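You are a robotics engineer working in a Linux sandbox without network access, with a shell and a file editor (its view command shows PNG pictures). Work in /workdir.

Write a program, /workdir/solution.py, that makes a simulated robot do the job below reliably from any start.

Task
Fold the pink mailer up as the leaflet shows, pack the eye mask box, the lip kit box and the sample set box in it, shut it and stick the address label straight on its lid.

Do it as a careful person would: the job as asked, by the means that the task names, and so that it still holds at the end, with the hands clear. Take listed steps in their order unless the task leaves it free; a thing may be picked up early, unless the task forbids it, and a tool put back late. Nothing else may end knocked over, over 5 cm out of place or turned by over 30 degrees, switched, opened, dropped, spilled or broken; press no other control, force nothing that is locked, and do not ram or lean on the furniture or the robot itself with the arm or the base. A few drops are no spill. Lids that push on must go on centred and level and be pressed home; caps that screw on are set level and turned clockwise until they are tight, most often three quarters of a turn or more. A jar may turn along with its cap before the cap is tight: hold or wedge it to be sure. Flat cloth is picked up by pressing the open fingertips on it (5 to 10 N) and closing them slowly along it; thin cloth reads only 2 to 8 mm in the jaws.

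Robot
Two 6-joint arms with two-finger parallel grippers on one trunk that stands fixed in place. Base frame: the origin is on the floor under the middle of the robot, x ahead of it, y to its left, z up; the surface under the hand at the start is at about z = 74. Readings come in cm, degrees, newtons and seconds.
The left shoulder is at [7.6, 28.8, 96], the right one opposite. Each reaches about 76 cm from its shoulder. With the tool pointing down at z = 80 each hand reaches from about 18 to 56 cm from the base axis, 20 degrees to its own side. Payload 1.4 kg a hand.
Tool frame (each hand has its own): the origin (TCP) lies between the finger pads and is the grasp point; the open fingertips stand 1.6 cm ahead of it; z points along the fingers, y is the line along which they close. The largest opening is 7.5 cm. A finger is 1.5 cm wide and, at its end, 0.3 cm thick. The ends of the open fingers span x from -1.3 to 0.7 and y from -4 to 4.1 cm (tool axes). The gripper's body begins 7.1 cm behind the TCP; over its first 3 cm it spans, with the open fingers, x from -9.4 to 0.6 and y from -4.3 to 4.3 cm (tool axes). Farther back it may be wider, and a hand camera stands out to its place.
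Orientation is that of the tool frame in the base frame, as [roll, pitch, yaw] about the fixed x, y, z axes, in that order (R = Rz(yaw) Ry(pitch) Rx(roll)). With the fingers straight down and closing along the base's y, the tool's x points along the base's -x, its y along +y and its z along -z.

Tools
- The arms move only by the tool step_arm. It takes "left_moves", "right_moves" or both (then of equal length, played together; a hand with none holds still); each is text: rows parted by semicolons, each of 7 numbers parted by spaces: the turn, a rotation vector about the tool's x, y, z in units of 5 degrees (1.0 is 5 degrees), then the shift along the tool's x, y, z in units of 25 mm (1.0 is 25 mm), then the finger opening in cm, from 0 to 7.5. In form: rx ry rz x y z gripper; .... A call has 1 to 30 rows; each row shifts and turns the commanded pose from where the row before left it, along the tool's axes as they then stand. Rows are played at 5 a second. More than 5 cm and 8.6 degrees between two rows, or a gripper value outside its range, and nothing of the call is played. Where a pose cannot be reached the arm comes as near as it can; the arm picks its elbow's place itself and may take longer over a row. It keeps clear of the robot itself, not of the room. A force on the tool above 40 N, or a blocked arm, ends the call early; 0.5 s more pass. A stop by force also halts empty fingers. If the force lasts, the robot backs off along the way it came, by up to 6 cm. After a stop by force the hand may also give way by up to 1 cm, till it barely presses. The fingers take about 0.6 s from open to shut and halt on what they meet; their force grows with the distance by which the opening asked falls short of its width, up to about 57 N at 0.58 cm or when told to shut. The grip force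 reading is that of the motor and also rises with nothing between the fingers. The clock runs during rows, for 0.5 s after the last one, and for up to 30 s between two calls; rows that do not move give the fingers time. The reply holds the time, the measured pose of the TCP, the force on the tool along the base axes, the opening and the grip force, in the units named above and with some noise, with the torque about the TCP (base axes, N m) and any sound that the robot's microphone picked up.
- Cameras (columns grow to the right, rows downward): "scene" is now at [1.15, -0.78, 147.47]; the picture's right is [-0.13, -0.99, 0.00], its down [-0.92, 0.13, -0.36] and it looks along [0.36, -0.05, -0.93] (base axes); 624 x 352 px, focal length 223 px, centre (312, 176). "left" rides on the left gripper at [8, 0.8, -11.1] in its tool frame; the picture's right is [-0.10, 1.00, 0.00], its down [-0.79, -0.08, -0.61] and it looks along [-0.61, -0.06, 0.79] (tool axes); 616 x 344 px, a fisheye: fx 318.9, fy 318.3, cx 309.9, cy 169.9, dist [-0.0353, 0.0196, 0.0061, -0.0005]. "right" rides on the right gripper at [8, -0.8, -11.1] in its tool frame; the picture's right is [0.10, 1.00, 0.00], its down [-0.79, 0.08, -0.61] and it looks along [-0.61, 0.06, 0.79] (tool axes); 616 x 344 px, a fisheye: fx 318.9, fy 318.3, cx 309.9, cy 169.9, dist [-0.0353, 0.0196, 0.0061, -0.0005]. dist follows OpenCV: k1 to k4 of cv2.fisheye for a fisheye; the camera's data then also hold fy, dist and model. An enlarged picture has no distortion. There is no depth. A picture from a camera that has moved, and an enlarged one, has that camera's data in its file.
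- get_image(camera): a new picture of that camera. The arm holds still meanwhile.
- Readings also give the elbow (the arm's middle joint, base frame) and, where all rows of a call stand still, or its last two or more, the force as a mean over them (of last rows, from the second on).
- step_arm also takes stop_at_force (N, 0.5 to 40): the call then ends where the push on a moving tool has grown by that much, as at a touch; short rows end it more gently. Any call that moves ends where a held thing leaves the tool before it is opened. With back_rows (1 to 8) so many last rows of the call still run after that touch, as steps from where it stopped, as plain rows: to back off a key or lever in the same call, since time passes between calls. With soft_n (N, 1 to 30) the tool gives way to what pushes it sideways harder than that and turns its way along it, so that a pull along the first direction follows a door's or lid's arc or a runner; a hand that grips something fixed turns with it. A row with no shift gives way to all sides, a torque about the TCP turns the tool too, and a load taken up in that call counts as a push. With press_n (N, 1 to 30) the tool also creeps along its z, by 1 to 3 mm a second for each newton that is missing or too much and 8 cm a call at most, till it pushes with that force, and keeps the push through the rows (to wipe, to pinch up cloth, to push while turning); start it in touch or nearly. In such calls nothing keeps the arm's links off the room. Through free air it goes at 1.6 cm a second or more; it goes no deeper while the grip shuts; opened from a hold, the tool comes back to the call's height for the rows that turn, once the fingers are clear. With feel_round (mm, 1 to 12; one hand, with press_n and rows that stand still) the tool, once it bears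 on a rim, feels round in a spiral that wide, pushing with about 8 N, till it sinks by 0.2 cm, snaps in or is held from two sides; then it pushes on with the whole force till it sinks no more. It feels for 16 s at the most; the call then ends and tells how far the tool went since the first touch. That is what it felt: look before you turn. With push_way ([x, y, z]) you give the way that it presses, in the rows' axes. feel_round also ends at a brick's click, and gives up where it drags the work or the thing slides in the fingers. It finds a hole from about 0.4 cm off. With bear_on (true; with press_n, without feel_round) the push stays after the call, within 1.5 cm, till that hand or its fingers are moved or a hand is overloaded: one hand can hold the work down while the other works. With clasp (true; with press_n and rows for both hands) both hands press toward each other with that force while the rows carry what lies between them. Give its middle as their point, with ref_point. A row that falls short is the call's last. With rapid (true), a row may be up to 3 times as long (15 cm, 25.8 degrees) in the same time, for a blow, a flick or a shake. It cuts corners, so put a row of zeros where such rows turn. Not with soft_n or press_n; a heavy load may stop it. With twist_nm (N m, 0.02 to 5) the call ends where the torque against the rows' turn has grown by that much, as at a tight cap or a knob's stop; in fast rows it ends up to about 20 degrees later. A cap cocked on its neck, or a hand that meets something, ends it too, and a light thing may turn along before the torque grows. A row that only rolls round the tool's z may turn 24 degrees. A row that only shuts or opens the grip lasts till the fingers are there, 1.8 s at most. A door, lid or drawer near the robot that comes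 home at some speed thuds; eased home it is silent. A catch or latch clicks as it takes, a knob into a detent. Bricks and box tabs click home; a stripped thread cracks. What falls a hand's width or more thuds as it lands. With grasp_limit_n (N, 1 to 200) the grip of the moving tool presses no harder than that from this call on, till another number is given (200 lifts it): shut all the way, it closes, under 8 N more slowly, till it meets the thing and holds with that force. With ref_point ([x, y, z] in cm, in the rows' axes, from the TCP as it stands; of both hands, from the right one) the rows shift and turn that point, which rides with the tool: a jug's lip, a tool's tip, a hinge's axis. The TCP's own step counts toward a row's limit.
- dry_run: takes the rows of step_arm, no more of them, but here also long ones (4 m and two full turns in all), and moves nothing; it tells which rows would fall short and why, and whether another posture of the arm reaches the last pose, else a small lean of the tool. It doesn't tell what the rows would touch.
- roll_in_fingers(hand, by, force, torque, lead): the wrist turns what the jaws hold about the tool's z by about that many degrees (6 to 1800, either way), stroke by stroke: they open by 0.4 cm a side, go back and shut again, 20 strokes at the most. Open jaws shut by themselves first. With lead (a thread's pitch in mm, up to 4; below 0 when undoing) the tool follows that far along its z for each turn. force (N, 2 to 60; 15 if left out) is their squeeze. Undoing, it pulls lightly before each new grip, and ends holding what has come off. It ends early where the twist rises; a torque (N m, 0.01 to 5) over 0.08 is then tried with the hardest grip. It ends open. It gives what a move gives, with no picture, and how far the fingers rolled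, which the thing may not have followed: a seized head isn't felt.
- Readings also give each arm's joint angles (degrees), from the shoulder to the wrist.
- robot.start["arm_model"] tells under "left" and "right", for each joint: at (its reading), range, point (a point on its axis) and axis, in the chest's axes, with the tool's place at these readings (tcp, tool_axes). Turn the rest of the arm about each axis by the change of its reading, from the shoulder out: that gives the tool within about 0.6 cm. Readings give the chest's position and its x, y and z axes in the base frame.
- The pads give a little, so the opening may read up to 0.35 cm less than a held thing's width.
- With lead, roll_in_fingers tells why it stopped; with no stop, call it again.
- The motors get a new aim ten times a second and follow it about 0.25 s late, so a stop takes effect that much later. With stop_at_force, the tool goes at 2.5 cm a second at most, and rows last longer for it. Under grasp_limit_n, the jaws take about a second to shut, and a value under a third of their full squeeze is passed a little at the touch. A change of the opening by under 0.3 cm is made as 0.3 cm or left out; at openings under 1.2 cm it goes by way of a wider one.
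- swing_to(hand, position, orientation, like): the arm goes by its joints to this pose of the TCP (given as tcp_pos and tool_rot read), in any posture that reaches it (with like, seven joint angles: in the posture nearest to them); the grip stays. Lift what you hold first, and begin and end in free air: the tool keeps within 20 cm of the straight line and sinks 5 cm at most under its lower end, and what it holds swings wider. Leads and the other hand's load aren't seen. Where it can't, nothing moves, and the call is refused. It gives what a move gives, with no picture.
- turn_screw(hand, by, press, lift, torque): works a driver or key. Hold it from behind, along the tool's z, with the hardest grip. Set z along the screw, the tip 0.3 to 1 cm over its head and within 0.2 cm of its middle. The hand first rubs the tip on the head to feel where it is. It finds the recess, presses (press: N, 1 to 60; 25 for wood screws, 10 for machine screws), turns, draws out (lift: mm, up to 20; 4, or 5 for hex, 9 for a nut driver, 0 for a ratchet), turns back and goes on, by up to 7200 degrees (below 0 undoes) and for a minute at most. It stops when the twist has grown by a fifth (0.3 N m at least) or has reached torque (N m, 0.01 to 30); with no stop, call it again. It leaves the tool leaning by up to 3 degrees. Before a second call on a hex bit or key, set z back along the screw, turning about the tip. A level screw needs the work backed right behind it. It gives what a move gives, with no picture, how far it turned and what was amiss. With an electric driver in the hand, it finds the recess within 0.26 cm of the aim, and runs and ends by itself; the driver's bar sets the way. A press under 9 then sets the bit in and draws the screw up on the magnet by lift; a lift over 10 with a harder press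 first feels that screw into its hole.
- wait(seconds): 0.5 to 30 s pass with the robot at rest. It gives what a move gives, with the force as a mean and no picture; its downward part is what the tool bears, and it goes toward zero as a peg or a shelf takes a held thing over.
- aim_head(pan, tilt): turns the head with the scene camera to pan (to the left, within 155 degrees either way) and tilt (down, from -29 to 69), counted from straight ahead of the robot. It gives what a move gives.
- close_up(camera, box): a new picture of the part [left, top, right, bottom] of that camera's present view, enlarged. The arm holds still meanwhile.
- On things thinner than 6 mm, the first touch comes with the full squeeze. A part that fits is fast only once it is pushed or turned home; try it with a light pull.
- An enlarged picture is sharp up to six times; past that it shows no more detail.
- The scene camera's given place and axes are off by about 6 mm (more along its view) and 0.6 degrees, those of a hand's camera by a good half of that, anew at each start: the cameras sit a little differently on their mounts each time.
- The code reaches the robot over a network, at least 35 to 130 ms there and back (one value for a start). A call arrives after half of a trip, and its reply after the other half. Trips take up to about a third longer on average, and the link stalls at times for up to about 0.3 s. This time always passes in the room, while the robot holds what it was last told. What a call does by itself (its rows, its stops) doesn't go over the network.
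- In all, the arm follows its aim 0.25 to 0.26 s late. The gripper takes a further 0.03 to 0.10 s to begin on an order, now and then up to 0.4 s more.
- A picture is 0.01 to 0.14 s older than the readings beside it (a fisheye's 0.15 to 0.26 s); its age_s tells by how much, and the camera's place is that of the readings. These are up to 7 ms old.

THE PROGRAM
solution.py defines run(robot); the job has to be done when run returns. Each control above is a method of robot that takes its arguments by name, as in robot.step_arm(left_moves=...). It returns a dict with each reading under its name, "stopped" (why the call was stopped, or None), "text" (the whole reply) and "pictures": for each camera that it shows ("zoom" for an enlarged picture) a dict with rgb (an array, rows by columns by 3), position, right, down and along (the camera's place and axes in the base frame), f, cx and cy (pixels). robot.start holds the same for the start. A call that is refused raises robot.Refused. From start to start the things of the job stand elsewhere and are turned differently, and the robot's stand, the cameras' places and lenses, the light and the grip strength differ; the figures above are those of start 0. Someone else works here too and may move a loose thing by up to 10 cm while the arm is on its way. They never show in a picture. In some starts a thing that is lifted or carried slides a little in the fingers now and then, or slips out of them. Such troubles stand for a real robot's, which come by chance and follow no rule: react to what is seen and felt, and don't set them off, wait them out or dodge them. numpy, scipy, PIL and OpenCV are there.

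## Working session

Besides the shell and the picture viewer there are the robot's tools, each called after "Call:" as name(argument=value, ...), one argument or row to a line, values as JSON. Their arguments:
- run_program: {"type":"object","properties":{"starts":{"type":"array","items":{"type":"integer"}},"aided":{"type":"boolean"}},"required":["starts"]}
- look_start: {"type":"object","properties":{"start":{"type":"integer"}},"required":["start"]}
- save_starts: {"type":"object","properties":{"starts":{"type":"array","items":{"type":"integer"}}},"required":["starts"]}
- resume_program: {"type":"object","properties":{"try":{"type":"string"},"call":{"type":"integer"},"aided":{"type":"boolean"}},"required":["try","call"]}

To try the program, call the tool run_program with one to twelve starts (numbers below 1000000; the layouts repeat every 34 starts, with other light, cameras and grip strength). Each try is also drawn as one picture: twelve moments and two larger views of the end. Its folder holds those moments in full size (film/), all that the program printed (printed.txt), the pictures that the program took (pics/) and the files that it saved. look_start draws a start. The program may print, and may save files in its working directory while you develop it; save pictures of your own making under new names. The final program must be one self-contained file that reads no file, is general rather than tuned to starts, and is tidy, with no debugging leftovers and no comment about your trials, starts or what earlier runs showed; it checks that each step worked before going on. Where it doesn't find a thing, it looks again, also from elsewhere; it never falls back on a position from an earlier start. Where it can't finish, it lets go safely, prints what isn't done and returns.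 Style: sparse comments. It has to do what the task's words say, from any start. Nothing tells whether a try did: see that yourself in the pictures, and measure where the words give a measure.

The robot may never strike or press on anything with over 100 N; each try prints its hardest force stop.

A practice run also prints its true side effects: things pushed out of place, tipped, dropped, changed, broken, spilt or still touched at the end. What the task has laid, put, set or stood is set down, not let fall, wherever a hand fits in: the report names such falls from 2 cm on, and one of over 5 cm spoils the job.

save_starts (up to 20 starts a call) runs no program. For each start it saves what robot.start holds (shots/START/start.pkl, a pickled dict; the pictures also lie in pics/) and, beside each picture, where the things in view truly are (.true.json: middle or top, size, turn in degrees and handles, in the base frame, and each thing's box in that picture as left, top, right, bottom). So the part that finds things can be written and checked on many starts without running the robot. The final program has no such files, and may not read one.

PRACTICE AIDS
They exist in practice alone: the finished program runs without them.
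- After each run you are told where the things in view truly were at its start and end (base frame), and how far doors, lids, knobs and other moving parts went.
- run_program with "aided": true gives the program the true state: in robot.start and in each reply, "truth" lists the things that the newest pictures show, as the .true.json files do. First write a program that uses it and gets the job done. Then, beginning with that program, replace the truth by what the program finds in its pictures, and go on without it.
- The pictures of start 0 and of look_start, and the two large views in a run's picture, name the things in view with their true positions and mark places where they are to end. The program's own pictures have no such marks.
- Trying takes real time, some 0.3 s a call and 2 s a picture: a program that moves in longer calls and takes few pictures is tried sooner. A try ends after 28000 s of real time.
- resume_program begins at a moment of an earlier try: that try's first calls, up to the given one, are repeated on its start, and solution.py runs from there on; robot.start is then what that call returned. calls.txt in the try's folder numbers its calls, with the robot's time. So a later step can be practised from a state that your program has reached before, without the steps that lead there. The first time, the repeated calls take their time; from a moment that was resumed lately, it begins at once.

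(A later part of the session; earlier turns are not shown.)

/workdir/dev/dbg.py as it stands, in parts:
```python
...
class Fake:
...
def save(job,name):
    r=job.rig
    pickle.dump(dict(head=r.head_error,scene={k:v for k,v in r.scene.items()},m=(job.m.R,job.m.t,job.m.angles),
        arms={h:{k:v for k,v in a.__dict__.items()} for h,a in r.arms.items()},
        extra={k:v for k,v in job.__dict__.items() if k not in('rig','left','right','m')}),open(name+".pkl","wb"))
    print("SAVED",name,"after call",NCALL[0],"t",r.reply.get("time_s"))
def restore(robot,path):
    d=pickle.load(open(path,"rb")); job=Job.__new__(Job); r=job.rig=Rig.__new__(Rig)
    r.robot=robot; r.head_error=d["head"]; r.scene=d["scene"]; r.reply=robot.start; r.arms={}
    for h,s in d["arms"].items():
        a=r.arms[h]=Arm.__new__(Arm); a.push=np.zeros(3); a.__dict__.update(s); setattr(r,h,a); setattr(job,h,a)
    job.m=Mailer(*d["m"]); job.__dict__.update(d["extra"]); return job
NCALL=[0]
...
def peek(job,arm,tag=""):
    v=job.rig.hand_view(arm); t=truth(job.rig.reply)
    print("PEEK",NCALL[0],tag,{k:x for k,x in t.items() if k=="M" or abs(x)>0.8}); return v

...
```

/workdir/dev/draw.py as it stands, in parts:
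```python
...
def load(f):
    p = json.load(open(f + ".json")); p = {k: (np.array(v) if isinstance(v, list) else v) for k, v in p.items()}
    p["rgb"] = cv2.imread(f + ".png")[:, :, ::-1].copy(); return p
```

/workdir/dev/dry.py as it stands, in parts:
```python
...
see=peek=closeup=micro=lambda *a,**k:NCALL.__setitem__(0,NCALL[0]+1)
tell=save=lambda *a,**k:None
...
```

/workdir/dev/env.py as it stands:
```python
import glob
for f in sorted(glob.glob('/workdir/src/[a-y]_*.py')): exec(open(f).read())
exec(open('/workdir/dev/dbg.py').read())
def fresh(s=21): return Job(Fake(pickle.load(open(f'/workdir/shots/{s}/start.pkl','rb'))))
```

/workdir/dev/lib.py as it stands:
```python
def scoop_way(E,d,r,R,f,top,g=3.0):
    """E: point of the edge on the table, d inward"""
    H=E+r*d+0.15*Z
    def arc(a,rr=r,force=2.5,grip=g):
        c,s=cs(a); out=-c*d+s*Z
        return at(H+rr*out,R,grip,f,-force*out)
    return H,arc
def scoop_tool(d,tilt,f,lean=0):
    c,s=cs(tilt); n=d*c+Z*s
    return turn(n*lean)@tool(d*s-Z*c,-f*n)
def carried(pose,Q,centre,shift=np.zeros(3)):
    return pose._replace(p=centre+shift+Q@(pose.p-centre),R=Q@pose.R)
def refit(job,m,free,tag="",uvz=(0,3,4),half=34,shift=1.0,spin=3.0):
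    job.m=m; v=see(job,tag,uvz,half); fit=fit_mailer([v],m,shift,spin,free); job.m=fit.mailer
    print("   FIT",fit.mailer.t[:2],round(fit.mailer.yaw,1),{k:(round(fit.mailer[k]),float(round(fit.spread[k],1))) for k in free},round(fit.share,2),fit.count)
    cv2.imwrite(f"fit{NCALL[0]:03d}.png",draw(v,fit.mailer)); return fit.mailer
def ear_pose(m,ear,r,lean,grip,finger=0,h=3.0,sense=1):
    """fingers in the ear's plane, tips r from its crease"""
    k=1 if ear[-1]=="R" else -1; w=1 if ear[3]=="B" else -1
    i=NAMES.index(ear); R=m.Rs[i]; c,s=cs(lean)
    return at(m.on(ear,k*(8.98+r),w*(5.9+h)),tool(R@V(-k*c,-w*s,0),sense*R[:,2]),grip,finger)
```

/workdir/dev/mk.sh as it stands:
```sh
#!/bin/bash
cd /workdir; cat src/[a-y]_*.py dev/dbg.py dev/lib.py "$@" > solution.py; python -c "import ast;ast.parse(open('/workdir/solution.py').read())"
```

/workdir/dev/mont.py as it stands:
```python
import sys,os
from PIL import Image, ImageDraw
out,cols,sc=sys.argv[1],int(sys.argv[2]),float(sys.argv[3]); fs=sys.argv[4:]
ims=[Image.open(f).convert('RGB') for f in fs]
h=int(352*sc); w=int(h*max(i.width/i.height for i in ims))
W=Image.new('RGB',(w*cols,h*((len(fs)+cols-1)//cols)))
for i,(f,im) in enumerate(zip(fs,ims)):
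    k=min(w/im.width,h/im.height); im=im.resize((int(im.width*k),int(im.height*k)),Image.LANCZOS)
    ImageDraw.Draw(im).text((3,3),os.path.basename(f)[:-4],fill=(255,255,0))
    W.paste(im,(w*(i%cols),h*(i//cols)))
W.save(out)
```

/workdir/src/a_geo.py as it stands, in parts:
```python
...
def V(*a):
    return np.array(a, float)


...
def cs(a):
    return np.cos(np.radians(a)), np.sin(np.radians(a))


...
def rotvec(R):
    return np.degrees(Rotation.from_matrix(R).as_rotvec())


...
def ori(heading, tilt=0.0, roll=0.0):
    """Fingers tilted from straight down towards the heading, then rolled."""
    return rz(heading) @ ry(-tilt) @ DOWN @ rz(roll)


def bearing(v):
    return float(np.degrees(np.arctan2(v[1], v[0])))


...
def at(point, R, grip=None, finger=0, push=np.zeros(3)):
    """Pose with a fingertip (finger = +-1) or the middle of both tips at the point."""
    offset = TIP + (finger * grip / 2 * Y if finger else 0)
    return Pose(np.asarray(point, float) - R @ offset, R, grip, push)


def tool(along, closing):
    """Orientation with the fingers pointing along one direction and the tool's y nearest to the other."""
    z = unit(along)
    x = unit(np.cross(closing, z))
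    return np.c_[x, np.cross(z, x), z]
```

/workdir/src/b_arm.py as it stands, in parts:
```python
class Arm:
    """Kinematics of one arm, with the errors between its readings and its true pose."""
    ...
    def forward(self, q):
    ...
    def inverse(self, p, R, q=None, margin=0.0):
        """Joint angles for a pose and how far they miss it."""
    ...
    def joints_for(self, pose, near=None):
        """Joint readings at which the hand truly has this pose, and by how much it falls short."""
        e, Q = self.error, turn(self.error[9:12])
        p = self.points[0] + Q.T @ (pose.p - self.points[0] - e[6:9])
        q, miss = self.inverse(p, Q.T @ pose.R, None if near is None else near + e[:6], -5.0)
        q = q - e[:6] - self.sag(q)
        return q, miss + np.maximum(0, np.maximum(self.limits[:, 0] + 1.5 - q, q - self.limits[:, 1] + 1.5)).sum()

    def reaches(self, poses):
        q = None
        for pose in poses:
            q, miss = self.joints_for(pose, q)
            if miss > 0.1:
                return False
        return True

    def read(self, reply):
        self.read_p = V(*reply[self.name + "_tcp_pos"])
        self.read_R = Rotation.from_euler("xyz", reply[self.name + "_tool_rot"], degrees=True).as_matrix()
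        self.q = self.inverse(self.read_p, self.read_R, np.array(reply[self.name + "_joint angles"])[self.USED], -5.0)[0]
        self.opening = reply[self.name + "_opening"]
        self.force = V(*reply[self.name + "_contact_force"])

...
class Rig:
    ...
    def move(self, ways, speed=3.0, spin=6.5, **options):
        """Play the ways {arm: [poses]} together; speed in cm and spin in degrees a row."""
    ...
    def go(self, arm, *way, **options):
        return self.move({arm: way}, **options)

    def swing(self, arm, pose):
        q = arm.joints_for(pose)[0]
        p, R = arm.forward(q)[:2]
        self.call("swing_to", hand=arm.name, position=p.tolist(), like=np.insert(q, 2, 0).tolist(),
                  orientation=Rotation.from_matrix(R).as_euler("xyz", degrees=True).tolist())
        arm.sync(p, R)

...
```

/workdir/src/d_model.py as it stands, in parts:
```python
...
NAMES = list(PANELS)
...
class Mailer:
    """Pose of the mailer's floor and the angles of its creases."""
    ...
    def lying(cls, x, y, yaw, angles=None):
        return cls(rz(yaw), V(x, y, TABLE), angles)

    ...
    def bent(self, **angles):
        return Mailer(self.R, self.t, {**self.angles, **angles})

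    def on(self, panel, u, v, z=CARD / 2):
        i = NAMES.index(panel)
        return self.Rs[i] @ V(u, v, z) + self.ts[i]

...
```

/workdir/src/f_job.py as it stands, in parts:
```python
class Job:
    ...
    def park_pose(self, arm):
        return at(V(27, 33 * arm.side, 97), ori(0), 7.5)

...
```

```bash
cd /workdir
cat > dev/e.py <<'E'
def wall_pose(m,th,grip,u=-4.5,r=4.6,lean=0,sense=1,off=0,finger=0):
    """fingers along the front wall, tips r from its crease"""
    mm=m.bent(front=th); R=mm.Rs[NAMES.index("front")]; c,s=cs(lean)
    return at(mm.on("front",u,-5.9-r,0.15+off),tool(R@V(s,c,0),sense*R[:,2]),grip,finger)
def run(robot):
    job=restore(robot,"/workdir/runs/021_start4/cal.pkl"); NCALL[0]=18; rig=job.rig; m=job.m
    L,Rt=job.left,job.right; U,W=m.R[:,0],m.R[:,1]
    RH=ori(bearing(-U),10); P=m(-2.5,9,0.3); gh=5
    d=W; f=-1; R=scoop_tool(d,8,f,-8); E=m(-4.5,-12.12); g=4
    H,arc=scoop_way(E,d,6.22,R,f,55,g)
    rig.move({Rt:[at(P+8*Z,RH,gh),at(P+1*Z,RH,gh)],L:[at(E-1.5*d+10*Z,R,g,f),at(E-1.5*d+1.5*Z,R,g,f)]})
    rig.go(Rt,at(P,RH,gh),at(P,RH,gh,push=-16*Z),speed=0.7)
    rig.go(L,at(E-1.0*d+0.1*Z,R,g,f),at(E-1.0*d+0.1*Z,R,g,f,-1.5*Z),at(E+0.1*Z,R,g,f,-1*Z),at(E+0.1*Z,R,g,f,-1*Z+6*d),speed=0.7)
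    tell(job,L,0,f); a0=0
    for a1 in (30,60):
        rig.go(L,*[arc(a,force=6) for a in range(a0+5,a1+1,5)]); a0=a1; tell(job,L,a1,f); peek(job,L)
    A=wall_pose(m,72,4,r=5.2,lean=8,off=-0.15,finger=f); B=wall_pose(m,72,4,r=3.4,lean=8,off=-0.15,finger=f)
    rig.go(L,A,B,speed=1); tell(job,L,"in",f); peek(job,L)
    wp=lambda th,g=0,lean=8,mm=m:wall_pose(mm,th,g,r=3.4,lean=lean)
    rig.go(L,*[wall_pose(m,72,g,r=3.4,lean=8,off=-0.15,finger=f) for g in (3,2,1)],wp(72),wp(72),wp(72)); tell(job,L,"shut")
    rig.go(Rt,at(P+1*Z,RH,gh),at(P+10*Z,RH,gh),job.park_pose(Rt)); see(job); save(job,"h2")
    for th in (90,110,125,135,145):
        rig.go(L,wp(th-5),wp(th)); tell(job,L,th); see(job,uvz=(0,0,3),half=25)
    rig.go(L,wp(110),wp(90),wp(72),wp(72,4),wp(72,4),wp(72,4)); peek(job,L); see(job)
E
dev/mk.sh dev/e.py; python dev/dry.py
```

```text
  WARN call 19 left joint margin [110.  82.  57.  14.  84.  95.] min x,z [16.  10.6]
  WARN call 35 left joint margin [129.  44.  38.   2.  60.  70.] min x,z [31.9  8.1]Traceback (most recent call last):
  File "/workdir/dev/dry.py", line 25, in <module>
    run(Dry()); print("dry ok",NCALL[0])
    ~~~^^^^^^^
  File "<string>", line 826, in run
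  File "<string>", line 253, in go
  File "<string>", line 240, in move
  File "/workdir/dev/dry.py", line 13, in plan
    out=_plan(self,way,speed,spin)
  File "<string>", line 197, in plan
Failed: the left hand cannot reach [33. -1. 78.]
```

```bash
cd /workdir; cat > dev/t.py <<'E'
exec(open('/workdir/dev/env.py').read()); exec(open('/workdir/dev/lib.py').read()); exec(open('/workdir/dev/e.py').read())
job=restore(None if 0 else Fake(None),"/workdir/runs/021_start4/cal.pkl"); L=job.left
for x,y,yaw in ((38,0,-90),(34,0,-90),(34,4,-90),(38,4,-90),(36,0,-70),(36,0,-110)):
    m=Mailer.lying(x,y,yaw); out=[]
    for lean in (0,10,20,30,40):
        best=0
        for th in range(70,156,5):
            if not L.reaches([wall_pose(m,th,0,r=3.4,lean=lean)]): break
            best=th
        out.append(best)
    print(x,y,yaw,out)
E
python dev/t.py
```

```text
38 0 -90 [120, 125, 130, 135, 140]
34 0 -90 [125, 130, 135, 140, 150]
34 4 -90 [130, 135, 140, 140, 145]
38 4 -90 [120, 125, 130, 135, 140]
36 0 -70 [130, 140, 150, 155, 155]
36 0 -110 [115, 120, 120, 125, 125]
```

```bash
cd /workdir; python - <<'E'
s=open('dev/e.py').read()
s=s.replace("B=wall_pose(m,72,4,r=3.4,lean=8,","B=wall_pose(m,72,4,r=3.8,lean=30,").replace("wp=lambda th,g=0,lean=8,mm=m:wall_pose(mm,th,g,r=3.4,lean=lean)","wp=lambda th,g=0:wall_pose(job.m,th,g,r=3.8,lean=30)").replace("g,r=3.4,lean=8,","g,r=3.8,lean=30,")
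s=s.replace('''    for th in (90,110,125,135,145):
''','''    job.m=Mailer.lying(35,0,-76); rig.go(L,wp(85),speed=1.5); see(job)
    for th in (110,125,135,145):
''')
open('dev/e.py','w').write(s)
E
dev/mk.sh dev/e.py; python dev/dry.py
```

```text
  WARN call 19 left joint margin [110.  82.  57.  14.  84.  95.] min x,z [16.  10.6]
  WARN call 41 left joint margin [115.  62.  32.  32.  34.  77.] min x,z [14.1  4.5]
dry ok 43
```

Call:
resume_program(
  try="021_start4",
  call=18,
  aided=true,
)

```text
start 4: the program ran to its end; ended at 60 s after 25 calls; force stops 0; side effects: none; picture: runs/028_start4/film.png
truly, at the start (base frame, cm): pink mailer middle [36.6, -5.0, 74.1], turned -91.0 degrees; eye mask box middle [46.0, -43.1, 74.8], turned -52.0 degrees; pink mailer inside top [37.0, -5.0, 74.3], turned -91.0 degrees; lip kit box middle [29.1, -38.5, 74.8], turned -45.0 degrees; sample set box middle [51.3, -26.4, 74.8], turned 76.0 degrees; address label middle [39.3, 32.5, 81.5], turned -111.0 degrees; pink mailer right inner wall middle [36.3, -24.4, 74.1], turned to 0.0 degrees (shut 90.0, open 0.0); label feeder middle [42.6, 31.2, 77.7], turned -111.0 degrees; pink mailer right wall top middle [36.4, -21.0, 74.1], turned to 0.0 degrees (shut 90.0, open 0.0); pink mailer right front ear middle [27.5, -16.5, 74.1], turned to -0.0 degrees (shut 90.0, open 0.0); pink mailer right outer wall middle [36.4, -17.5, 74.1], turned to -0.0 degrees (shut 90.0, open 0.0); pink mailer right back ear middle [45.4, -16.8, 74.1], turned to 0.0 degrees (shut 90.0, open 0.0); pink mailer front wall middle [27.6, -4.9, 74.1], turned to 0.0 degrees (shut 90.0, open 0.0); pink mailer left inner wall middle [37.0, 14.4, 74.1], turned to 0.0 degrees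 (shut 90.0, open 0.0); mailer leaflet middle [63.4, 36.2, 87.3], turned -90.0 degrees; pink mailer left wall top middle [36.9, 11.0, 74.1], turned to 0.0 degrees (shut 90.0, open 0.0)
truly, at the end (base frame, cm): pink mailer middle [37.0, -4.9, 74.2], turned -92.0 degrees; eye mask box middle [46.0, -43.1, 74.8], turned -52.0 degrees; pink mailer inside top [37.4, -5.0, 74.3], turned -92.0 degrees; lip kit box middle [29.1, -38.5, 74.8], turned -45.0 degrees; sample set box middle [51.3, -26.4, 74.8], turned 76.0 degrees; address label middle [39.3, 32.5, 81.5], turned -111.0 degrees; pink mailer left front ear middle [28.6, 7.0, 74.2], turned to -0.0 degrees (shut 90.0, open 0.0); pink mailer left outer wall middle [37.5, 7.5, 74.2], turned to 0.0 degrees (shut 90.0, open 0.0); pink mailer front wall middle [28.0, -4.6, 74.2], turned to 0.1 degrees (shut 90.0, open 0.0); pink mailer left wall top middle [37.6, 11.0, 74.2], turned to -0.0 degrees (shut 90.0, open 0.0); pink mailer left inner wall middle [37.8, 14.5, 74.2], turned to -0.0 degrees (shut 90.0, open 0.0); pink mailer left back ear middle [46.4, 6.3, 74.2], turned to 0.0 degrees (shut 90.0, open 0.0); pink mailer back wall middle [46.1, -5.3, 74.2], turned to -0.0 degrees (shut 90.0, open 0.0); pink mailer right front ear middle [27.6, -16.2, 74.2], turned to -0.0 degrees (shut 90.0, open 0.0); pink mailer right outer wall middle [36.5, -17.4, 74.2], turned to 0.0 degrees (shut 90.0, open 0.0); pink mailer left lid wing middle [55.4, 4.8, 74.2], turned to 0.0 degrees (shut 90.0, open 0.0)
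truly, parts that move: pink mailer right inner wall turns from 90 (shut) to 0 (open) degrees: 0 at the start, 0 to 0 on the way, 0 at the end; pink mailer right wall top turns from 90 (shut) to 0 (open) degrees: 0 at the start, 0 to 0 on the way, -0 at the end; pink mailer right front ear turns from 90 (shut) to 0 (open) degrees: -0 at the start, -0 to -0 on the way, -0 at the end; pink mailer right outer wall turns from 90 (shut) to 0 (open) degrees: -0 at the start, -0 to -0 on the way, 0 at the end; pink mailer right back ear turns from 90 (shut) to 0 (open) degrees: 0 at the start, 0 to 0 on the way, 0 at the end; pink mailer front wall turns from 90 (shut) to 0 (open) degrees: 0 at the start, 0 to 5.1 on the way, 0.1 at the end; pink mailer left inner wall turns from 90 (shut) to 0 (open) degrees: 0 at the start, 0 to 0 on the way, -0 at the end; pink mailer left wall top turns from 90 (shut) to 0 (open) degrees: 0 at the start, 0 to 0 on the way, -0 at the end
0 [21] left tip [ -4.67 -11.79   0.36] goal [ -4.51 -12.12   0.1 ] F [-1.17 -6.33  0.69] dq [-0.45 -0.47  0.08  0.2   0.23 -0.15] open 3.99
30 [22] left tip [ -4.72 -11.68   2.36] goal [ -4.5  -11.29   3.26] F [ 1.51 -5.17 -1.41] dq [ 0.03  1.2   0.51 -0.83 -0.62  0.4 ] open 3.99
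PEEK 23  {'M': ([36.7, -5.0, 74.7], -91.0, 6), 'back': 5.6, 'front': 1.9, 'outerL': 1.0}
   NOTE 24 left hand out of reach, approached as far as the arm can: row 6 (row 6: the arm would meet the other arm; short by 0.4 cm and 1.0 degrees)
60 [24] left tip [ -4.77 -11.47   3.71] goal [ -4.77 -11.48   3.71] F [ 1.51 -5.47 -0.11] dq [0. 0. 0. 0. 0. 0.] open 3.99
PEEK 25  {'M': ([36.8, -5.0, 75.1], -91.0, 9), 'back': 9.4, 'front': 3.7, 'outerL': 1.7}
   NOTE 26 left hand out of reach, approached as far as the arm can: row 2 (row 2: the arm would meet the other arm; short by 0.3 cm and 1.0 degrees)
in [26] left tip [ -4.78 -11.25   4.48] goal [ -4.78 -11.24   4.48] F [ 1.57 -7.97  0.09] dq [0. 0. 0. 0. 0. 0.] open 4.03
PEEK 27  {'M': ([36.8, -5.0, 75.3], -91.0, 11), 'back': 11.4, 'front': 5.1, 'outerL': 1.9}
   NOTE 28 left hand out of reach, approached as far as the arm can: row 1 (row 1: the arm would meet the other arm; short by 1.0 cm and 7.0 degrees)
shut [28] left tip [-4.77 -9.37  4.65] goal [-4.77 -9.37  4.65] F [ 1.35 -7.27  0.69] dq [0. 0. 0. 0. 0. 0.] open 3.8
SEE 30  {'M': ([37.0, -4.9, 74.2], -92.0, 0)}
SAVED h2 after call 30 t None
SEE 32  {'M': ([37.0, -4.9, 74.2], -92.0, 0)}
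110 [33] left tip [-2.72 -0.24  5.99] goal [-4.5  -4.6   3.72] F [-2.3  -3.03  0.1 ] dq [-1.26 -3.19 -1.69 -4.09  4.22 -1.91] open 0.0
SEE 34  {'M': ([37.0, -4.9, 74.2], -92.0, 0)}
125 [35] left tip [-2.65  0.82  5.67] goal [-4.5  -3.72  3.26] F [-1.07 -2.21  0.5 ] dq [-1.23 -3.81 -3.05 -3.05  3.69 -0.58] open 0.0
SEE 36  {'M': ([37.0, -4.9, 74.2], -92.0, 0)}
135 [37] left tip [-2.6   1.47  5.36] goal [-4.5  -3.21  2.83] F [ 0.83 -0.82 -0.1 ] dq [-1.29 -4.   -4.21 -2.43  3.21  0.02] open 0.0
SEE 38  {'M': ([37.0, -4.9, 74.2], -92.0, 0)}
145 [39] left tip [-2.59  1.89  4.99] goal [-4.5  -2.79  2.33] F [-1.82 -2.33  0.5 ] dq [-1.31 -4.43 -4.88 -2.58  2.69  1.3 ] open 0.0
SEE 40  {'M': ([37.0, -4.9, 74.2], -92.0, 0)}
PEEK 42  {'M': ([37.0, -4.9, 74.2], -92.0, 0)}
SEE 43  {'M': ([37.0, -4.9, 74.2], -92.0, 0)}
```

View /workdir/runs/028_start4/film.png

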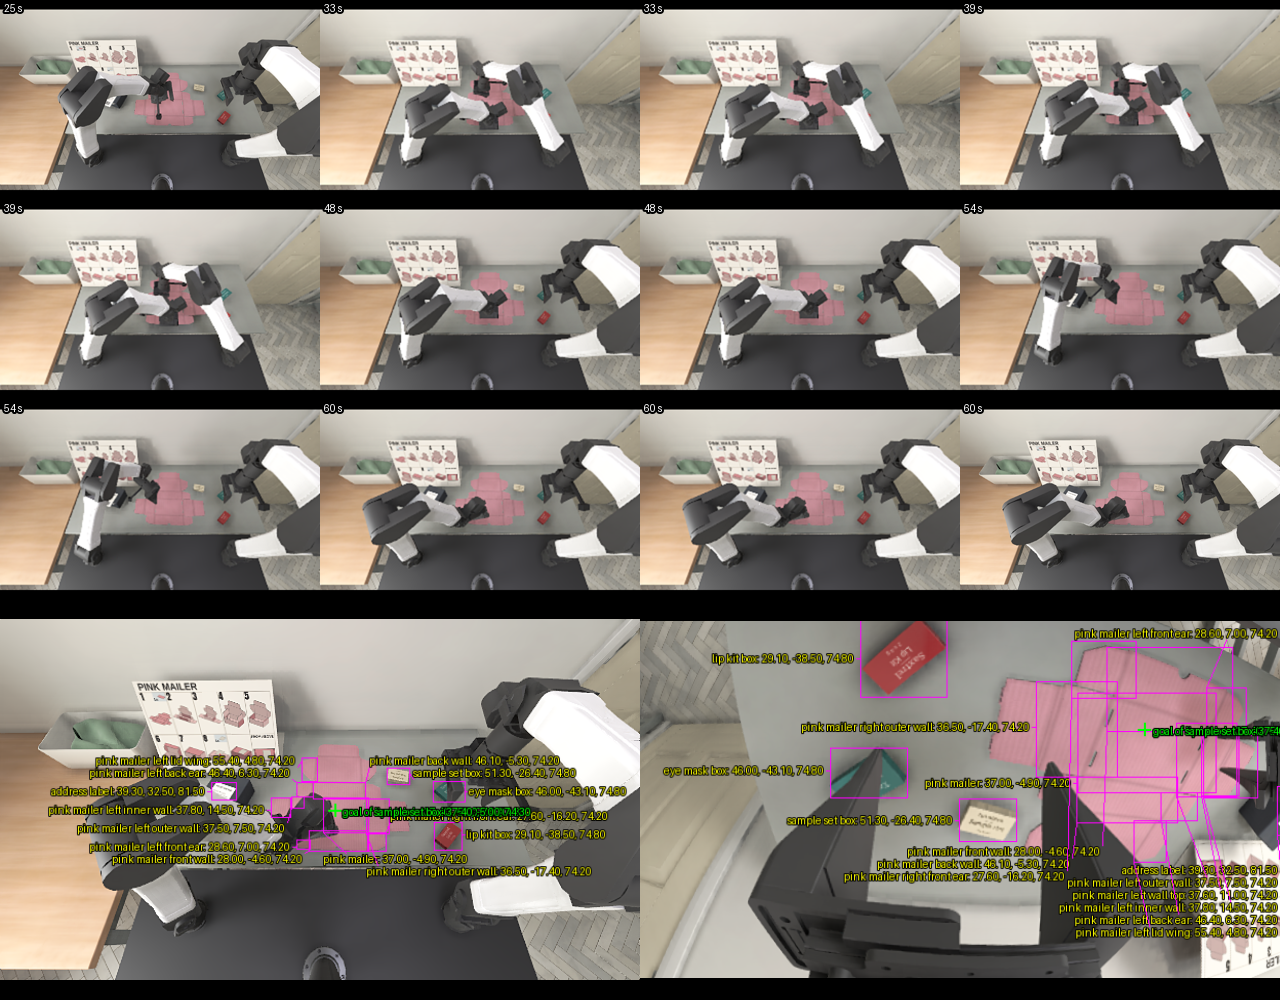

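```bash
cd /workdir
cat > dev/e.py <<'E'
def rows_for(arm,poses):
    out=[]; p0,R0=arm.sent
    for P in poses:
        out.append(" ".join(f"{x:.4f}" for x in np.r_[rotvec(R0.T@P.R)/5,R0.T@(P.p-p0)/2.5,P.grip])); p0,R0=P.p,P.R
    return "; ".join(out)
def run(robot):
    job=Job(robot); rig=job.rig; L,Rt=job.left,job.right
    rig.move({L:[at(V(34,24,86),ori(0,10),4)],Rt:[at(V(34,-24,86),ori(0,10),4)]})
    rng=np.random.default_rng(1); data=[]
    def ok(arm,P):
        q,miss=arm.inverse(P.p,P.R,None,4.0); return miss<0.05 and min((P.p-20*P.R[:,2])[0],(P.p+P.R@V(8.5,0,-12))[0])>20
    while len(data)<260:
        c=V(rng.uniform(30,46),rng.uniform(-6,6),80); a=rng.uniform(25,155); d=V(*cs(a),0); ways=[]
        for arm in (L,Rt):
            R=ori(-arm.side*rng.uniform(-10,120),rng.uniform(0,50),arm.side*rng.choice([0,0,0,90,-90,rng.uniform(-90,90)]))
            dz=rng.uniform(-2,6)*Z
            ways.append([at(c+dz+arm.side*d*s,R,4) for s in np.linspace(15,0.5,30)])
        if not all(ok(arm,w[0]) and ok(arm,w[-1]) for arm,w in zip((L,Rt),ways)): continue
        try: r=robot.dry_run(left_moves=rows_for(L,ways[0]),right_moves=rows_for(Rt,ways[1]))
        except robot.Refused as e: print("refused",e); data.append(None); continue
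        if len(data)<3: print(r["text"][:1200])
        data.append(([tuple(p) for p in ways[0]],[tuple(p) for p in ways[1]],r["text"]))
    pickle.dump((data,robot.start),open("clear.pkl","wb"))
E
dev/mk.sh dev/e.py
```

```text
(no output)
```

Call:
run_program(
  starts=[4],
)

```text
start 4: the program ran to its end; ended at 30 s after 261 calls; force stops 0; side effects: none; picture: runs/029_start4/film.png
truly, at the start (base frame, cm): pink mailer middle [36.6, -5.0, 74.1], turned -91.0 degrees; eye mask box middle [46.0, -43.1, 74.8], turned -52.0 degrees; pink mailer inside top [37.0, -5.0, 74.3], turned -91.0 degrees; lip kit box middle [29.1, -38.5, 74.8], turned -45.0 degrees; sample set box middle [51.3, -26.4, 74.8], turned 76.0 degrees; address label middle [39.3, 32.5, 81.5], turned -111.0 degrees; pink mailer right inner wall middle [36.3, -24.4, 74.1], turned to 0.0 degrees (shut 90.0, open 0.0); label feeder middle [42.6, 31.2, 77.7], turned -111.0 degrees; pink mailer right wall top middle [36.4, -21.0, 74.1], turned to 0.0 degrees (shut 90.0, open 0.0); pink mailer right front ear middle [27.5, -16.5, 74.1], turned to -0.0 degrees (shut 90.0, open 0.0); pink mailer right outer wall middle [36.4, -17.5, 74.1], turned to -0.0 degrees (shut 90.0, open 0.0); pink mailer right back ear middle [45.4, -16.8, 74.1], turned to 0.0 degrees (shut 90.0, open 0.0); pink mailer front wall middle [27.6, -4.9, 74.1], turned to 0.0 degrees (shut 90.0, open 0.0); pink mailer left inner wall middle [37.0, 14.4, 74.1], turned to 0.0 degrees (shut 90.0, open 0.0); mailer leaflet middle [63.4, 36.2, 87.3], turned -90.0 degrees; pink mailer left wall top middle [36.9, 11.0, 74.1], turned to 0.0 degrees (shut 90.0, open 0.0)
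truly, at the end (base frame, cm): pink mailer middle [36.6, -5.0, 74.1], turned -91.0 degrees; eye mask box middle [46.0, -43.1, 74.8], turned -52.0 degrees; pink mailer inside top [37.0, -5.0, 74.3], turned -91.0 degrees; lip kit box middle [29.1, -38.5, 74.8], turned -45.0 degrees; sample set box middle [51.3, -26.4, 74.8], turned 76.0 degrees; address label middle [39.3, 32.5, 81.5], turned -111.0 degrees; pink mailer right inner wall middle [36.3, -24.4, 74.1], turned to 0.0 degrees (shut 90.0, open 0.0); pink mailer right wall top middle [36.4, -21.0, 74.1], turned to 0.0 degrees (shut 90.0, open 0.0); label feeder middle [42.6, 31.2, 77.7], turned -111.0 degrees; pink mailer right outer wall middle [36.4, -17.5, 74.1], turned to -0.0 degrees (shut 90.0, open 0.0); pink mailer right front ear middle [27.5, -16.5, 74.1], turned to -0.0 degrees (shut 90.0, open 0.0); pink mailer left inner wall middle [37.0, 14.4, 74.1], turned to 0.0 degrees (shut 90.0, open 0.0); pink mailer right back ear middle [45.4, -16.8, 74.1], turned to 0.0 degrees (shut 90.0, open 0.0); pink mailer left wall top middle [36.9, 11.0, 74.1], turned to 0.0 degrees (shut 90.0, open 0.0); pink mailer left outer wall middle [36.9, 7.5, 74.1], turned to -0.0 degrees (shut 90.0, open 0.0); pink mailer left front ear middle [27.9, 6.7, 74.1], turned to -0.0 degrees (shut 90.0, open 0.0)
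truly, parts that move: pink mailer right inner wall turns from 90 (shut) to 0 (open) degrees: 0 at the start, 0 to 0 on the way, 0 at the end; pink mailer right wall top turns from 90 (shut) to 0 (open) degrees: 0 at the start, 0 to 0 on the way, 0 at the end; pink mailer right front ear turns from 90 (shut) to 0 (open) degrees: -0 at the start, -0 to -0 on the way, -0 at the end; pink mailer right outer wall turns from 90 (shut) to 0 (open) degrees: -0 at the start, -0 to -0 on the way, -0 at the end; pink mailer right back ear turns from 90 (shut) to 0 (open) degrees: 0 at the start, 0 to 0 on the way, 0 at the end; pink mailer front wall turns from 90 (shut) to 0 (open) degrees: 0 at the start, 0 to 0 on the way, 0 at the end; pink mailer left inner wall turns from 90 (shut) to 0 (open) degrees: 0 at the start, 0 to 0 on the way, 0 at the end; pink mailer left wall top turns from 90 (shut) to 0 (open) degrees: 0 at the start, 0 to 0 on the way, 0 at the end
every row is in reach
every row is in reach
every row is in reach
```

```bash
cd /workdir; python - <<'E'
import pickle,collections,re
d,st=pickle.load(open('runs/029_start4/clear.pkl','rb'))
c=collections.Counter(re.sub(r'[\d.]+','#',x[2])[:160] for x in d if x)
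for k,v in c.most_common(8): print(v,k)
print([x[2] for x in d if x and 'other' in x[2]][:2])
E
```

```text
197 every row is in reach
44 left hand would fall short: row # (row #: the arm would meet the other arm; short by # cm and # degrees; another posture of the arm reaches the last pose)
18 right hand would fall short: row # (row #: the arm would meet the other arm; short by # cm and # degrees; another posture of the arm reaches the last pose)
1 right hand would fall short: row # (row #: the arm would meet the robot's body; short by # cm and # degrees; another posture of the arm reaches the last pose)
['left hand would fall short: row 25 (row 25: the arm would meet the other arm; short by 0.4 cm and 0.0 degrees; another posture of the arm reaches the last pose)', 'right hand would fall short: row 17 (row 17: the arm would meet the other arm; short by 0.5 cm and 0.0 degrees; another posture of the arm reaches the last pose)']
```

```bash
cd /workdir; cat > dev/e.py <<'E'
def rows_for(arm,poses):
    out=[]; p0,R0=arm.sent
    for P in poses:
        out.append(" ".join(f"{x:.4f}" for x in np.r_[rotvec(R0.T@P.R)/5,R0.T@(P.p-p0)/2.5,P.grip])); p0,R0=P.p,P.R
    return "; ".join(out)
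def run(robot):
    job=Job(robot); rig=job.rig; L,Rt=job.left,job.right
    rng=np.random.default_rng(2); data=[]
    def ok(arm,P):
        q,miss=arm.inverse(P.p,P.R,None,4.0); return miss<0.05 and min((P.p-20*P.R[:,2])[0],(P.p+P.R@V(8.5,0,-12))[0])>20
    def rand(arm): return ori(-arm.side*rng.uniform(-10,120),rng.uniform(0,50),arm.side*rng.choice([0,0,0,90,-90,rng.uniform(-90,90)]))
    rig.go(L,at(V(30,30,95),ori(0,10),4)); rig.go(Rt,at(V(30,-36,90),ori(0,10),4))
    for i in range(14):
        while True:
            c=V(rng.uniform(32,44),rng.uniform(-2,6),86); P=at(c,rand(L),4)
            if ok(L,P) and (P.p-9*P.R[:,2])[2]>90: break
        rig.swing(L,P); n=0
        while n<32:
            a=rng.uniform(-170,-10); d=V(*cs(a),0); R=rand(Rt); dz=rng.uniform(-5,6)*Z
            way=[at(c+dz+d*s,R,4) for s in np.linspace(26,0,30)]
            if not all(ok(Rt,w) for w in (way[0],way[-1])): continue
            n+=1; r=robot.dry_run(right_moves=rows_for(Rt,way))
            data.append((L.q.copy(),[tuple(p) for p in way],r["text"]))
    pickle.dump((data,robot.start),open("clear.pkl","wb"))
E
dev/mk.sh dev/e.py
```

```text
(no output)
```

Call:
resume_program(
  try="029_start4",
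  call=1,
)

```text
start 4: the program crashed; ended at 2 s after 0 calls; force stops 0; side effects: none; picture: runs/030_start4/film.png
truly, at the start (base frame, cm): pink mailer middle [36.6, -5.0, 74.1], turned -91.0 degrees; eye mask box middle [46.0, -43.1, 74.8], turned -52.0 degrees; pink mailer inside top [37.0, -5.0, 74.3], turned -91.0 degrees; lip kit box middle [29.1, -38.5, 74.8], turned -45.0 degrees; sample set box middle [51.3, -26.4, 74.8], turned 76.0 degrees; address label middle [39.3, 32.5, 81.5], turned -111.0 degrees; pink mailer right inner wall middle [36.3, -24.4, 74.1], turned to 0.0 degrees (shut 90.0, open 0.0); label feeder middle [42.6, 31.2, 77.7], turned -111.0 degrees; pink mailer right wall top middle [36.4, -21.0, 74.1], turned to 0.0 degrees (shut 90.0, open 0.0); pink mailer right front ear middle [27.5, -16.5, 74.1], turned to -0.0 degrees (shut 90.0, open 0.0); pink mailer right outer wall middle [36.4, -17.5, 74.1], turned to -0.0 degrees (shut 90.0, open 0.0); pink mailer right back ear middle [45.4, -16.8, 74.1], turned to 0.0 degrees (shut 90.0, open 0.0); pink mailer front wall middle [27.6, -4.9, 74.1], turned to 0.0 degrees (shut 90.0, open 0.0); pink mailer left inner wall middle [37.0, 14.4, 74.1], turned to 0.0 degrees (shut 90.0, open 0.0); mailer leaflet middle [63.4, 36.2, 87.3], turned -90.0 degrees; pink mailer left wall top middle [36.9, 11.0, 74.1], turned to 0.0 degrees (shut 90.0, open 0.0)
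truly, at the end (base frame, cm): pink mailer middle [36.6, -5.0, 74.1], turned -91.0 degrees; eye mask box middle [46.0, -43.1, 74.8], turned -52.0 degrees; pink mailer inside top [37.0, -5.0, 74.3], turned -91.0 degrees; lip kit box middle [29.1, -38.5, 74.8], turned -45.0 degrees; sample set box middle [51.3, -26.4, 74.8], turned 76.0 degrees; address label middle [39.3, 32.5, 81.5], turned -111.0 degrees; pink mailer right inner wall middle [36.3, -24.4, 74.1], turned to 0.0 degrees (shut 90.0, open 0.0); pink mailer right wall top middle [36.4, -21.0, 74.1], turned to 0.0 degrees (shut 90.0, open 0.0); label feeder middle [42.6, 31.2, 77.7], turned -111.0 degrees; pink mailer right outer wall middle [36.4, -17.5, 74.1], turned to -0.0 degrees (shut 90.0, open 0.0); pink mailer right front ear middle [27.5, -16.5, 74.1], turned to -0.0 degrees (shut 90.0, open 0.0); pink mailer left inner wall middle [37.0, 14.4, 74.1], turned to 0.0 degrees (shut 90.0, open 0.0); pink mailer right back ear middle [45.4, -16.8, 74.1], turned to 0.0 degrees (shut 90.0, open 0.0); pink mailer left wall top middle [36.9, 11.0, 74.1], turned to 0.0 degrees (shut 90.0, open 0.0); pink mailer left outer wall middle [36.9, 7.5, 74.1], turned to -0.0 degrees (shut 90.0, open 0.0); pink mailer left front ear middle [27.9, 6.7, 74.1], turned to -0.0 degrees (shut 90.0, open 0.0)
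truly, parts that move: pink mailer right inner wall turns from 90 (shut) to 0 (open) degrees: 0 at the start, 0 to 0 on the way, 0 at the end; pink mailer right wall top turns from 90 (shut) to 0 (open) degrees: 0 at the start, 0 to 0 on the way, 0 at the end; pink mailer right front ear turns from 90 (shut) to 0 (open) degrees: -0 at the start, -0 to -0 on the way, -0 at the end; pink mailer right outer wall turns from 90 (shut) to 0 (open) degrees: -0 at the start, -0 to -0 on the way, -0 at the end; pink mailer right back ear turns from 90 (shut) to 0 (open) degrees: 0 at the start, 0 to 0 on the way, 0 at the end; pink mailer front wall turns from 90 (shut) to 0 (open) degrees: 0 at the start, 0 to 0 on the way, 0 at the end; pink mailer left inner wall turns from 90 (shut) to 0 (open) degrees: 0 at the start, 0 to 0 on the way, 0 at the end; pink mailer left wall top turns from 90 (shut) to 0 (open) degrees: 0 at the start, 0 to 0 on the way, 0 at the end
Traceback (most recent call last):
  File "solution.py", line 810, in run
    job=Job(robot); rig=job.rig; L,Rt=job.left,job.right
  File "solution.py", line 675, in __init__
    self.rig = Rig(robot)
               ~~~^^^^^^^
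  File "solution.py", line 228, in __init__
    self.scene = robot.start["pictures"]["scene"]
                 ~~~~~~~~~~~~~~~~~~~~~~~^^^^^^^^^
KeyError: 'scene'
```

Call:
run_program(
  starts=[4],
  aided=true,
)

```text
start 4: the program ran to its end; ended at 70 s after 464 calls; force stops 0; side effects: none; picture: runs/031_start4/film.png
truly, at the start (base frame, cm): pink mailer middle [36.6, -5.0, 74.1], turned -91.0 degrees; eye mask box middle [46.0, -43.1, 74.8], turned -52.0 degrees; pink mailer inside top [37.0, -5.0, 74.3], turned -91.0 degrees; lip kit box middle [29.1, -38.5, 74.8], turned -45.0 degrees; sample set box middle [51.3, -26.4, 74.8], turned 76.0 degrees; address label middle [39.3, 32.5, 81.5], turned -111.0 degrees; pink mailer right inner wall middle [36.3, -24.4, 74.1], turned to 0.0 degrees (shut 90.0, open 0.0); label feeder middle [42.6, 31.2, 77.7], turned -111.0 degrees; pink mailer right wall top middle [36.4, -21.0, 74.1], turned to 0.0 degrees (shut 90.0, open 0.0); pink mailer right front ear middle [27.5, -16.5, 74.1], turned to -0.0 degrees (shut 90.0, open 0.0); pink mailer right outer wall middle [36.4, -17.5, 74.1], turned to -0.0 degrees (shut 90.0, open 0.0); pink mailer right back ear middle [45.4, -16.8, 74.1], turned to 0.0 degrees (shut 90.0, open 0.0); pink mailer front wall middle [27.6, -4.9, 74.1], turned to 0.0 degrees (shut 90.0, open 0.0); pink mailer left inner wall middle [37.0, 14.4, 74.1], turned to 0.0 degrees (shut 90.0, open 0.0); mailer leaflet middle [63.4, 36.2, 87.3], turned -90.0 degrees; pink mailer left wall top middle [36.9, 11.0, 74.1], turned to 0.0 degrees (shut 90.0, open 0.0)
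truly, at the end (base frame, cm): pink mailer middle [36.6, -5.0, 74.1], turned -91.0 degrees; eye mask box middle [46.0, -43.1, 74.8], turned -52.0 degrees; pink mailer inside top [37.0, -5.0, 74.3], turned -91.0 degrees; lip kit box middle [29.1, -38.5, 74.8], turned -45.0 degrees; sample set box middle [51.3, -26.4, 74.8], turned 76.0 degrees; address label middle [39.3, 32.5, 81.5], turned -111.0 degrees; pink mailer left outer wall middle [36.9, 7.5, 74.1], turned to -0.0 degrees (shut 90.0, open 0.0); pink mailer left back ear middle [45.8, 6.4, 74.1], turned to 0.0 degrees (shut 90.0, open 0.0); pink mailer back wall middle [45.7, -5.2, 74.1], turned to -0.0 degrees (shut 90.0, open 0.0); pink mailer left wall top middle [36.9, 11.0, 74.1], turned to 0.0 degrees (shut 90.0, open 0.0); pink mailer left inner wall middle [37.0, 14.4, 74.1], turned to 0.0 degrees (shut 90.0, open 0.0); pink mailer left front ear middle [27.9, 6.7, 74.1], turned to -0.0 degrees (shut 90.0, open 0.0); pink mailer left lid wing middle [54.8, 5.2, 74.1], turned to 0.0 degrees (shut 90.0, open 0.0); pink mailer front wall middle [27.6, -4.9, 74.1], turned to 0.0 degrees (shut 90.0, open 0.0); pink mailer lid middle [54.6, -5.4, 74.1], turned to -0.0 degrees (shut 90.0, open 0.0); pink mailer right inner wall middle [36.3, -24.4, 74.1], turned to 0.0 degrees (shut 90.0, open 0.0)
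truly, parts that move: pink mailer right inner wall turns from 90 (shut) to 0 (open) degrees: 0 at the start, 0 to 0 on the way, 0 at the end; pink mailer right wall top turns from 90 (shut) to 0 (open) degrees: 0 at the start, 0 to 0 on the way, 0 at the end; pink mailer right front ear turns from 90 (shut) to 0 (open) degrees: -0 at the start, -0 to -0 on the way, -0 at the end; pink mailer right outer wall turns from 90 (shut) to 0 (open) degrees: -0 at the start, -0 to -0 on the way, -0 at the end; pink mailer right back ear turns from 90 (shut) to 0 (open) degrees: 0 at the start, 0 to 0 on the way, 0 at the end; pink mailer front wall turns from 90 (shut) to 0 (open) degrees: 0 at the start, 0 to 0 on the way, 0 at the end; pink mailer left inner wall turns from 90 (shut) to 0 (open) degrees: 0 at the start, 0 to 0 on the way, 0 at the end; pink mailer left wall top turns from 90 (shut) to 0 (open) degrees: 0 at the start, 0 to 0 on the way, 0 at the end
```

```bash
cd /workdir; cat > dev/clear.py <<'E'
exec(open('/workdir/dev/env.py').read())
import re
from scipy.optimize import least_squares
data,st=pickle.load(open('runs/031_start4/clear.pkl','rb'))
L,Rt=Arm("left",st),Arm("right",st)
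print(L.points,L.tcp,L.tool,sep="\n")
cases=[];nfree=0
for qL,way,text in data:
    k=re.search(r"row (\d+): the arm would meet the other arm",text)
    if not k: nfree+=1; continue
    i=int(k[1])-1
    if i==0: continue
    p=(way[i][0]+way[i-1][0])/2; qR=Rt.inverse(p,way[i][1])[0]
    cases.append((L.forward(qL),Rt.forward(qR)))
print(len(cases),nfree)
def segd(a,b,c,d):
    t=np.linspace(0,1,9)[None,:,None]; P=a[:,None]+t*(b-a)[:,None]
    e=(d-c)[:,None]; s=np.clip(((P-c[:,None])*e).sum(-1)/((e*e).sum(-1)+1e-9),0,1)[...,None]
    return np.linalg.norm(P-c[:,None]-s*e,axis=-1).min(1)
F=[[np.array([c[k][j] for c in cases]) for j in range(3)] for k in (0,1)]
def caps(k,x):
    p,R,pts=F[k]; T=lambda *v:p+R@V(*v)
    return [(pts[:,2],pts[:,3],x[0]),(pts[:,3],pts[:,4],x[1]),(T(x[2],0,x[3]),T(x[4],0,x[5]),x[6]),(T(x[7],0,x[8]),T(x[9],0,x[10]),x[11]),(T(x[12],0,x[13]),T(x[14],0,x[15]),x[16])]
def gaps(x):
    return np.array([[segd(a,b,c,d)-r-s for c,d,s in caps(1,x)] for a,b,r in caps(0,x)])
x0=V(4.5,4.5,-4.4,-20,-4.4,-9,5,-2,-6,0,0,2.5,0,-12,8,-12,2.5)
for x00 in (x0,x0*V(1.2,1.2,1,1,1,1,1.2,1,1,1,1,1.2,1,1,1,1,1.3)):
    s=least_squares(lambda x:np.r_[gaps(x).min((0,1)),0.05*(x-x00)],x00,loss="soft_l1",f_scale=0.4)
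    g=gaps(s.x); r=g.min((0,1)); print(s.x.round(1),"rms",r.std().round(2),np.percentile(r,[1,5,50,95,99]))
    print(np.bincount(g.reshape(25,-1).argmin(0),minlength=25).reshape(5,5))
E
python dev/clear.py
```

```text
[[  6.    30.01  91.91]
 [  7.91  30.61  96.  ]
 [ 10.93  31.55 122.21]
 [ 34.84  39.05 119.37]
 [ 38.5   40.2  111.9 ]
 [ 34.67  39.03 108.44]]
[30.03 39.08 95.42]
[[-1.   -0.   -0.02]
 [-0.    1.    0.01]
 [ 0.02  0.01 -1.  ]]
371 75
[  6.    4.7  -3.8 -18.4  -4.9 -11.7   4.3  -3.8  -8.4   0.    4.7   0.4  -2.2 -21.2   4.6 -13.6   0.6] rms 0.75 [-1.65 -1.02 -0.03  1.39  2.16]
[[  0  19   0   0   0]
 [ 52 161  51   0   2]
 [  0  41  16   0   2]
 [  0   0   0  23   0]
 [  0   3   1   0   0]]
[  6.    4.9  -5.3 -23.1  -6.3 -30.4   1.9  -2.3  -5.9   0.2  -1.7  -3.8  -0.3 -19.3  16.5   0.4   0.8] rms 1.19 [-1.88 -1.18 -0.02  2.38  5.01]
[[  0  17   0   0   0]
 [ 57 284   1   0   2]
 [  0   0   0   0   0]
 [  0   0   0   0   0]
 [  0   8   0   0   2]]
```

```bash
cd /workdir; cat > dev/t.py <<'E'
exec(open('/workdir/dev/env.py').read()); exec(open('/workdir/dev/lib.py').read())
job=restore(Fake(None),"/workdir/runs/021_start4/cal.pkl"); L,Rt=job.left,job.right; m=job.m
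U,W=m.R[:,0],m.R[:,1]
RH=ori(bearing(-U),10); P=m(-2.5,9,0.3)
d=W; f=-1; R=scoop_tool(d,8,f,-8); E=m(-4.5,-12.12); g=4
H,arc=scoop_way(E,d,6.22,R,f,55,g)
for arm,p in ((Rt,at(P,RH,5)),(L,arc(60))):
    q=arm.joints_for(p)[0]; print(q); print(arm.forward(q)[2], p.p)
print(L.axes)
E
python dev/t.py; python dev/mont.py m1.png 2 1 runs/028_start4/film/03*.png runs/028_start4/pics/02[35]*.png | tail -1; ls runs/028_start4/pics runs/028_start4/film
```

```text
[ 34.58  56.29  71.15  44.13  77.93 -50.22]
[[  6.   -29.99  91.91]
 [  7.64 -28.86  96.  ]
 [ 25.73 -16.39 110.65]
 [ 44.75  -3.28 100.52]
 [ 48.86  -0.44  93.78]
 [ 45.64  -1.77  89.79]] [44.81 -3.48 75.86]
[ 57.22  30.89 103.76  33.74  92.36 -29.12]
[[  6.    30.01  91.91]
 [  7.09  28.33  96.  ]
 [ 14.42  16.93 118.66]
 [ 26.14  -1.26 105.71]
 [ 29.05  -5.77  99.25]
 [ 27.45  -3.04  95.01]] [28.61 -0.64 81.4 ]
[[ 0.    0.   -1.  ]
 [-0.3   0.95  0.  ]
 [-0.3   0.95  0.  ]
 [-0.3   0.95  0.  ]
 [ 0.95  0.3  -0.02]
 [ 0.02 -0.01  1.  ]]
runs/028_start4/film:
00_25s.png
01_33s.png
02_33s.png
03_39s.png
04_39s.png
05_48s.png
06_48s.png
07_54s.png
08_54s.png
09_60s.png
10_60s.png
11_60s.png

runs/028_start4/pics:
031_left.json
031_left.png
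033_left.json
033_left.png
035_left.json
035_left.png
039_zoom.json
039_zoom.png
041_zoom.json
041_zoom.png
043_zoom.json
043_zoom.png
045_zoom.json
045_zoom.png
048_zoom.json
048_zoom.png
050_zoom.json
050_zoom.png
053_left.json
053_left.png
054_zoom.json
054_zoom.pngTraceback (most recent call last):
  File "/workdir/dev/mont.py", line 4, in <module>
    ims=[Image.open(f).convert('RGB') for f in fs]
         ~~~~~~~~~~^^^
    fp = builtins.open(filename, "rb")
FileNotFoundError: [Errno 2] No such file or directory: 'runs/028_start4/pics/02[35]*.png'
```

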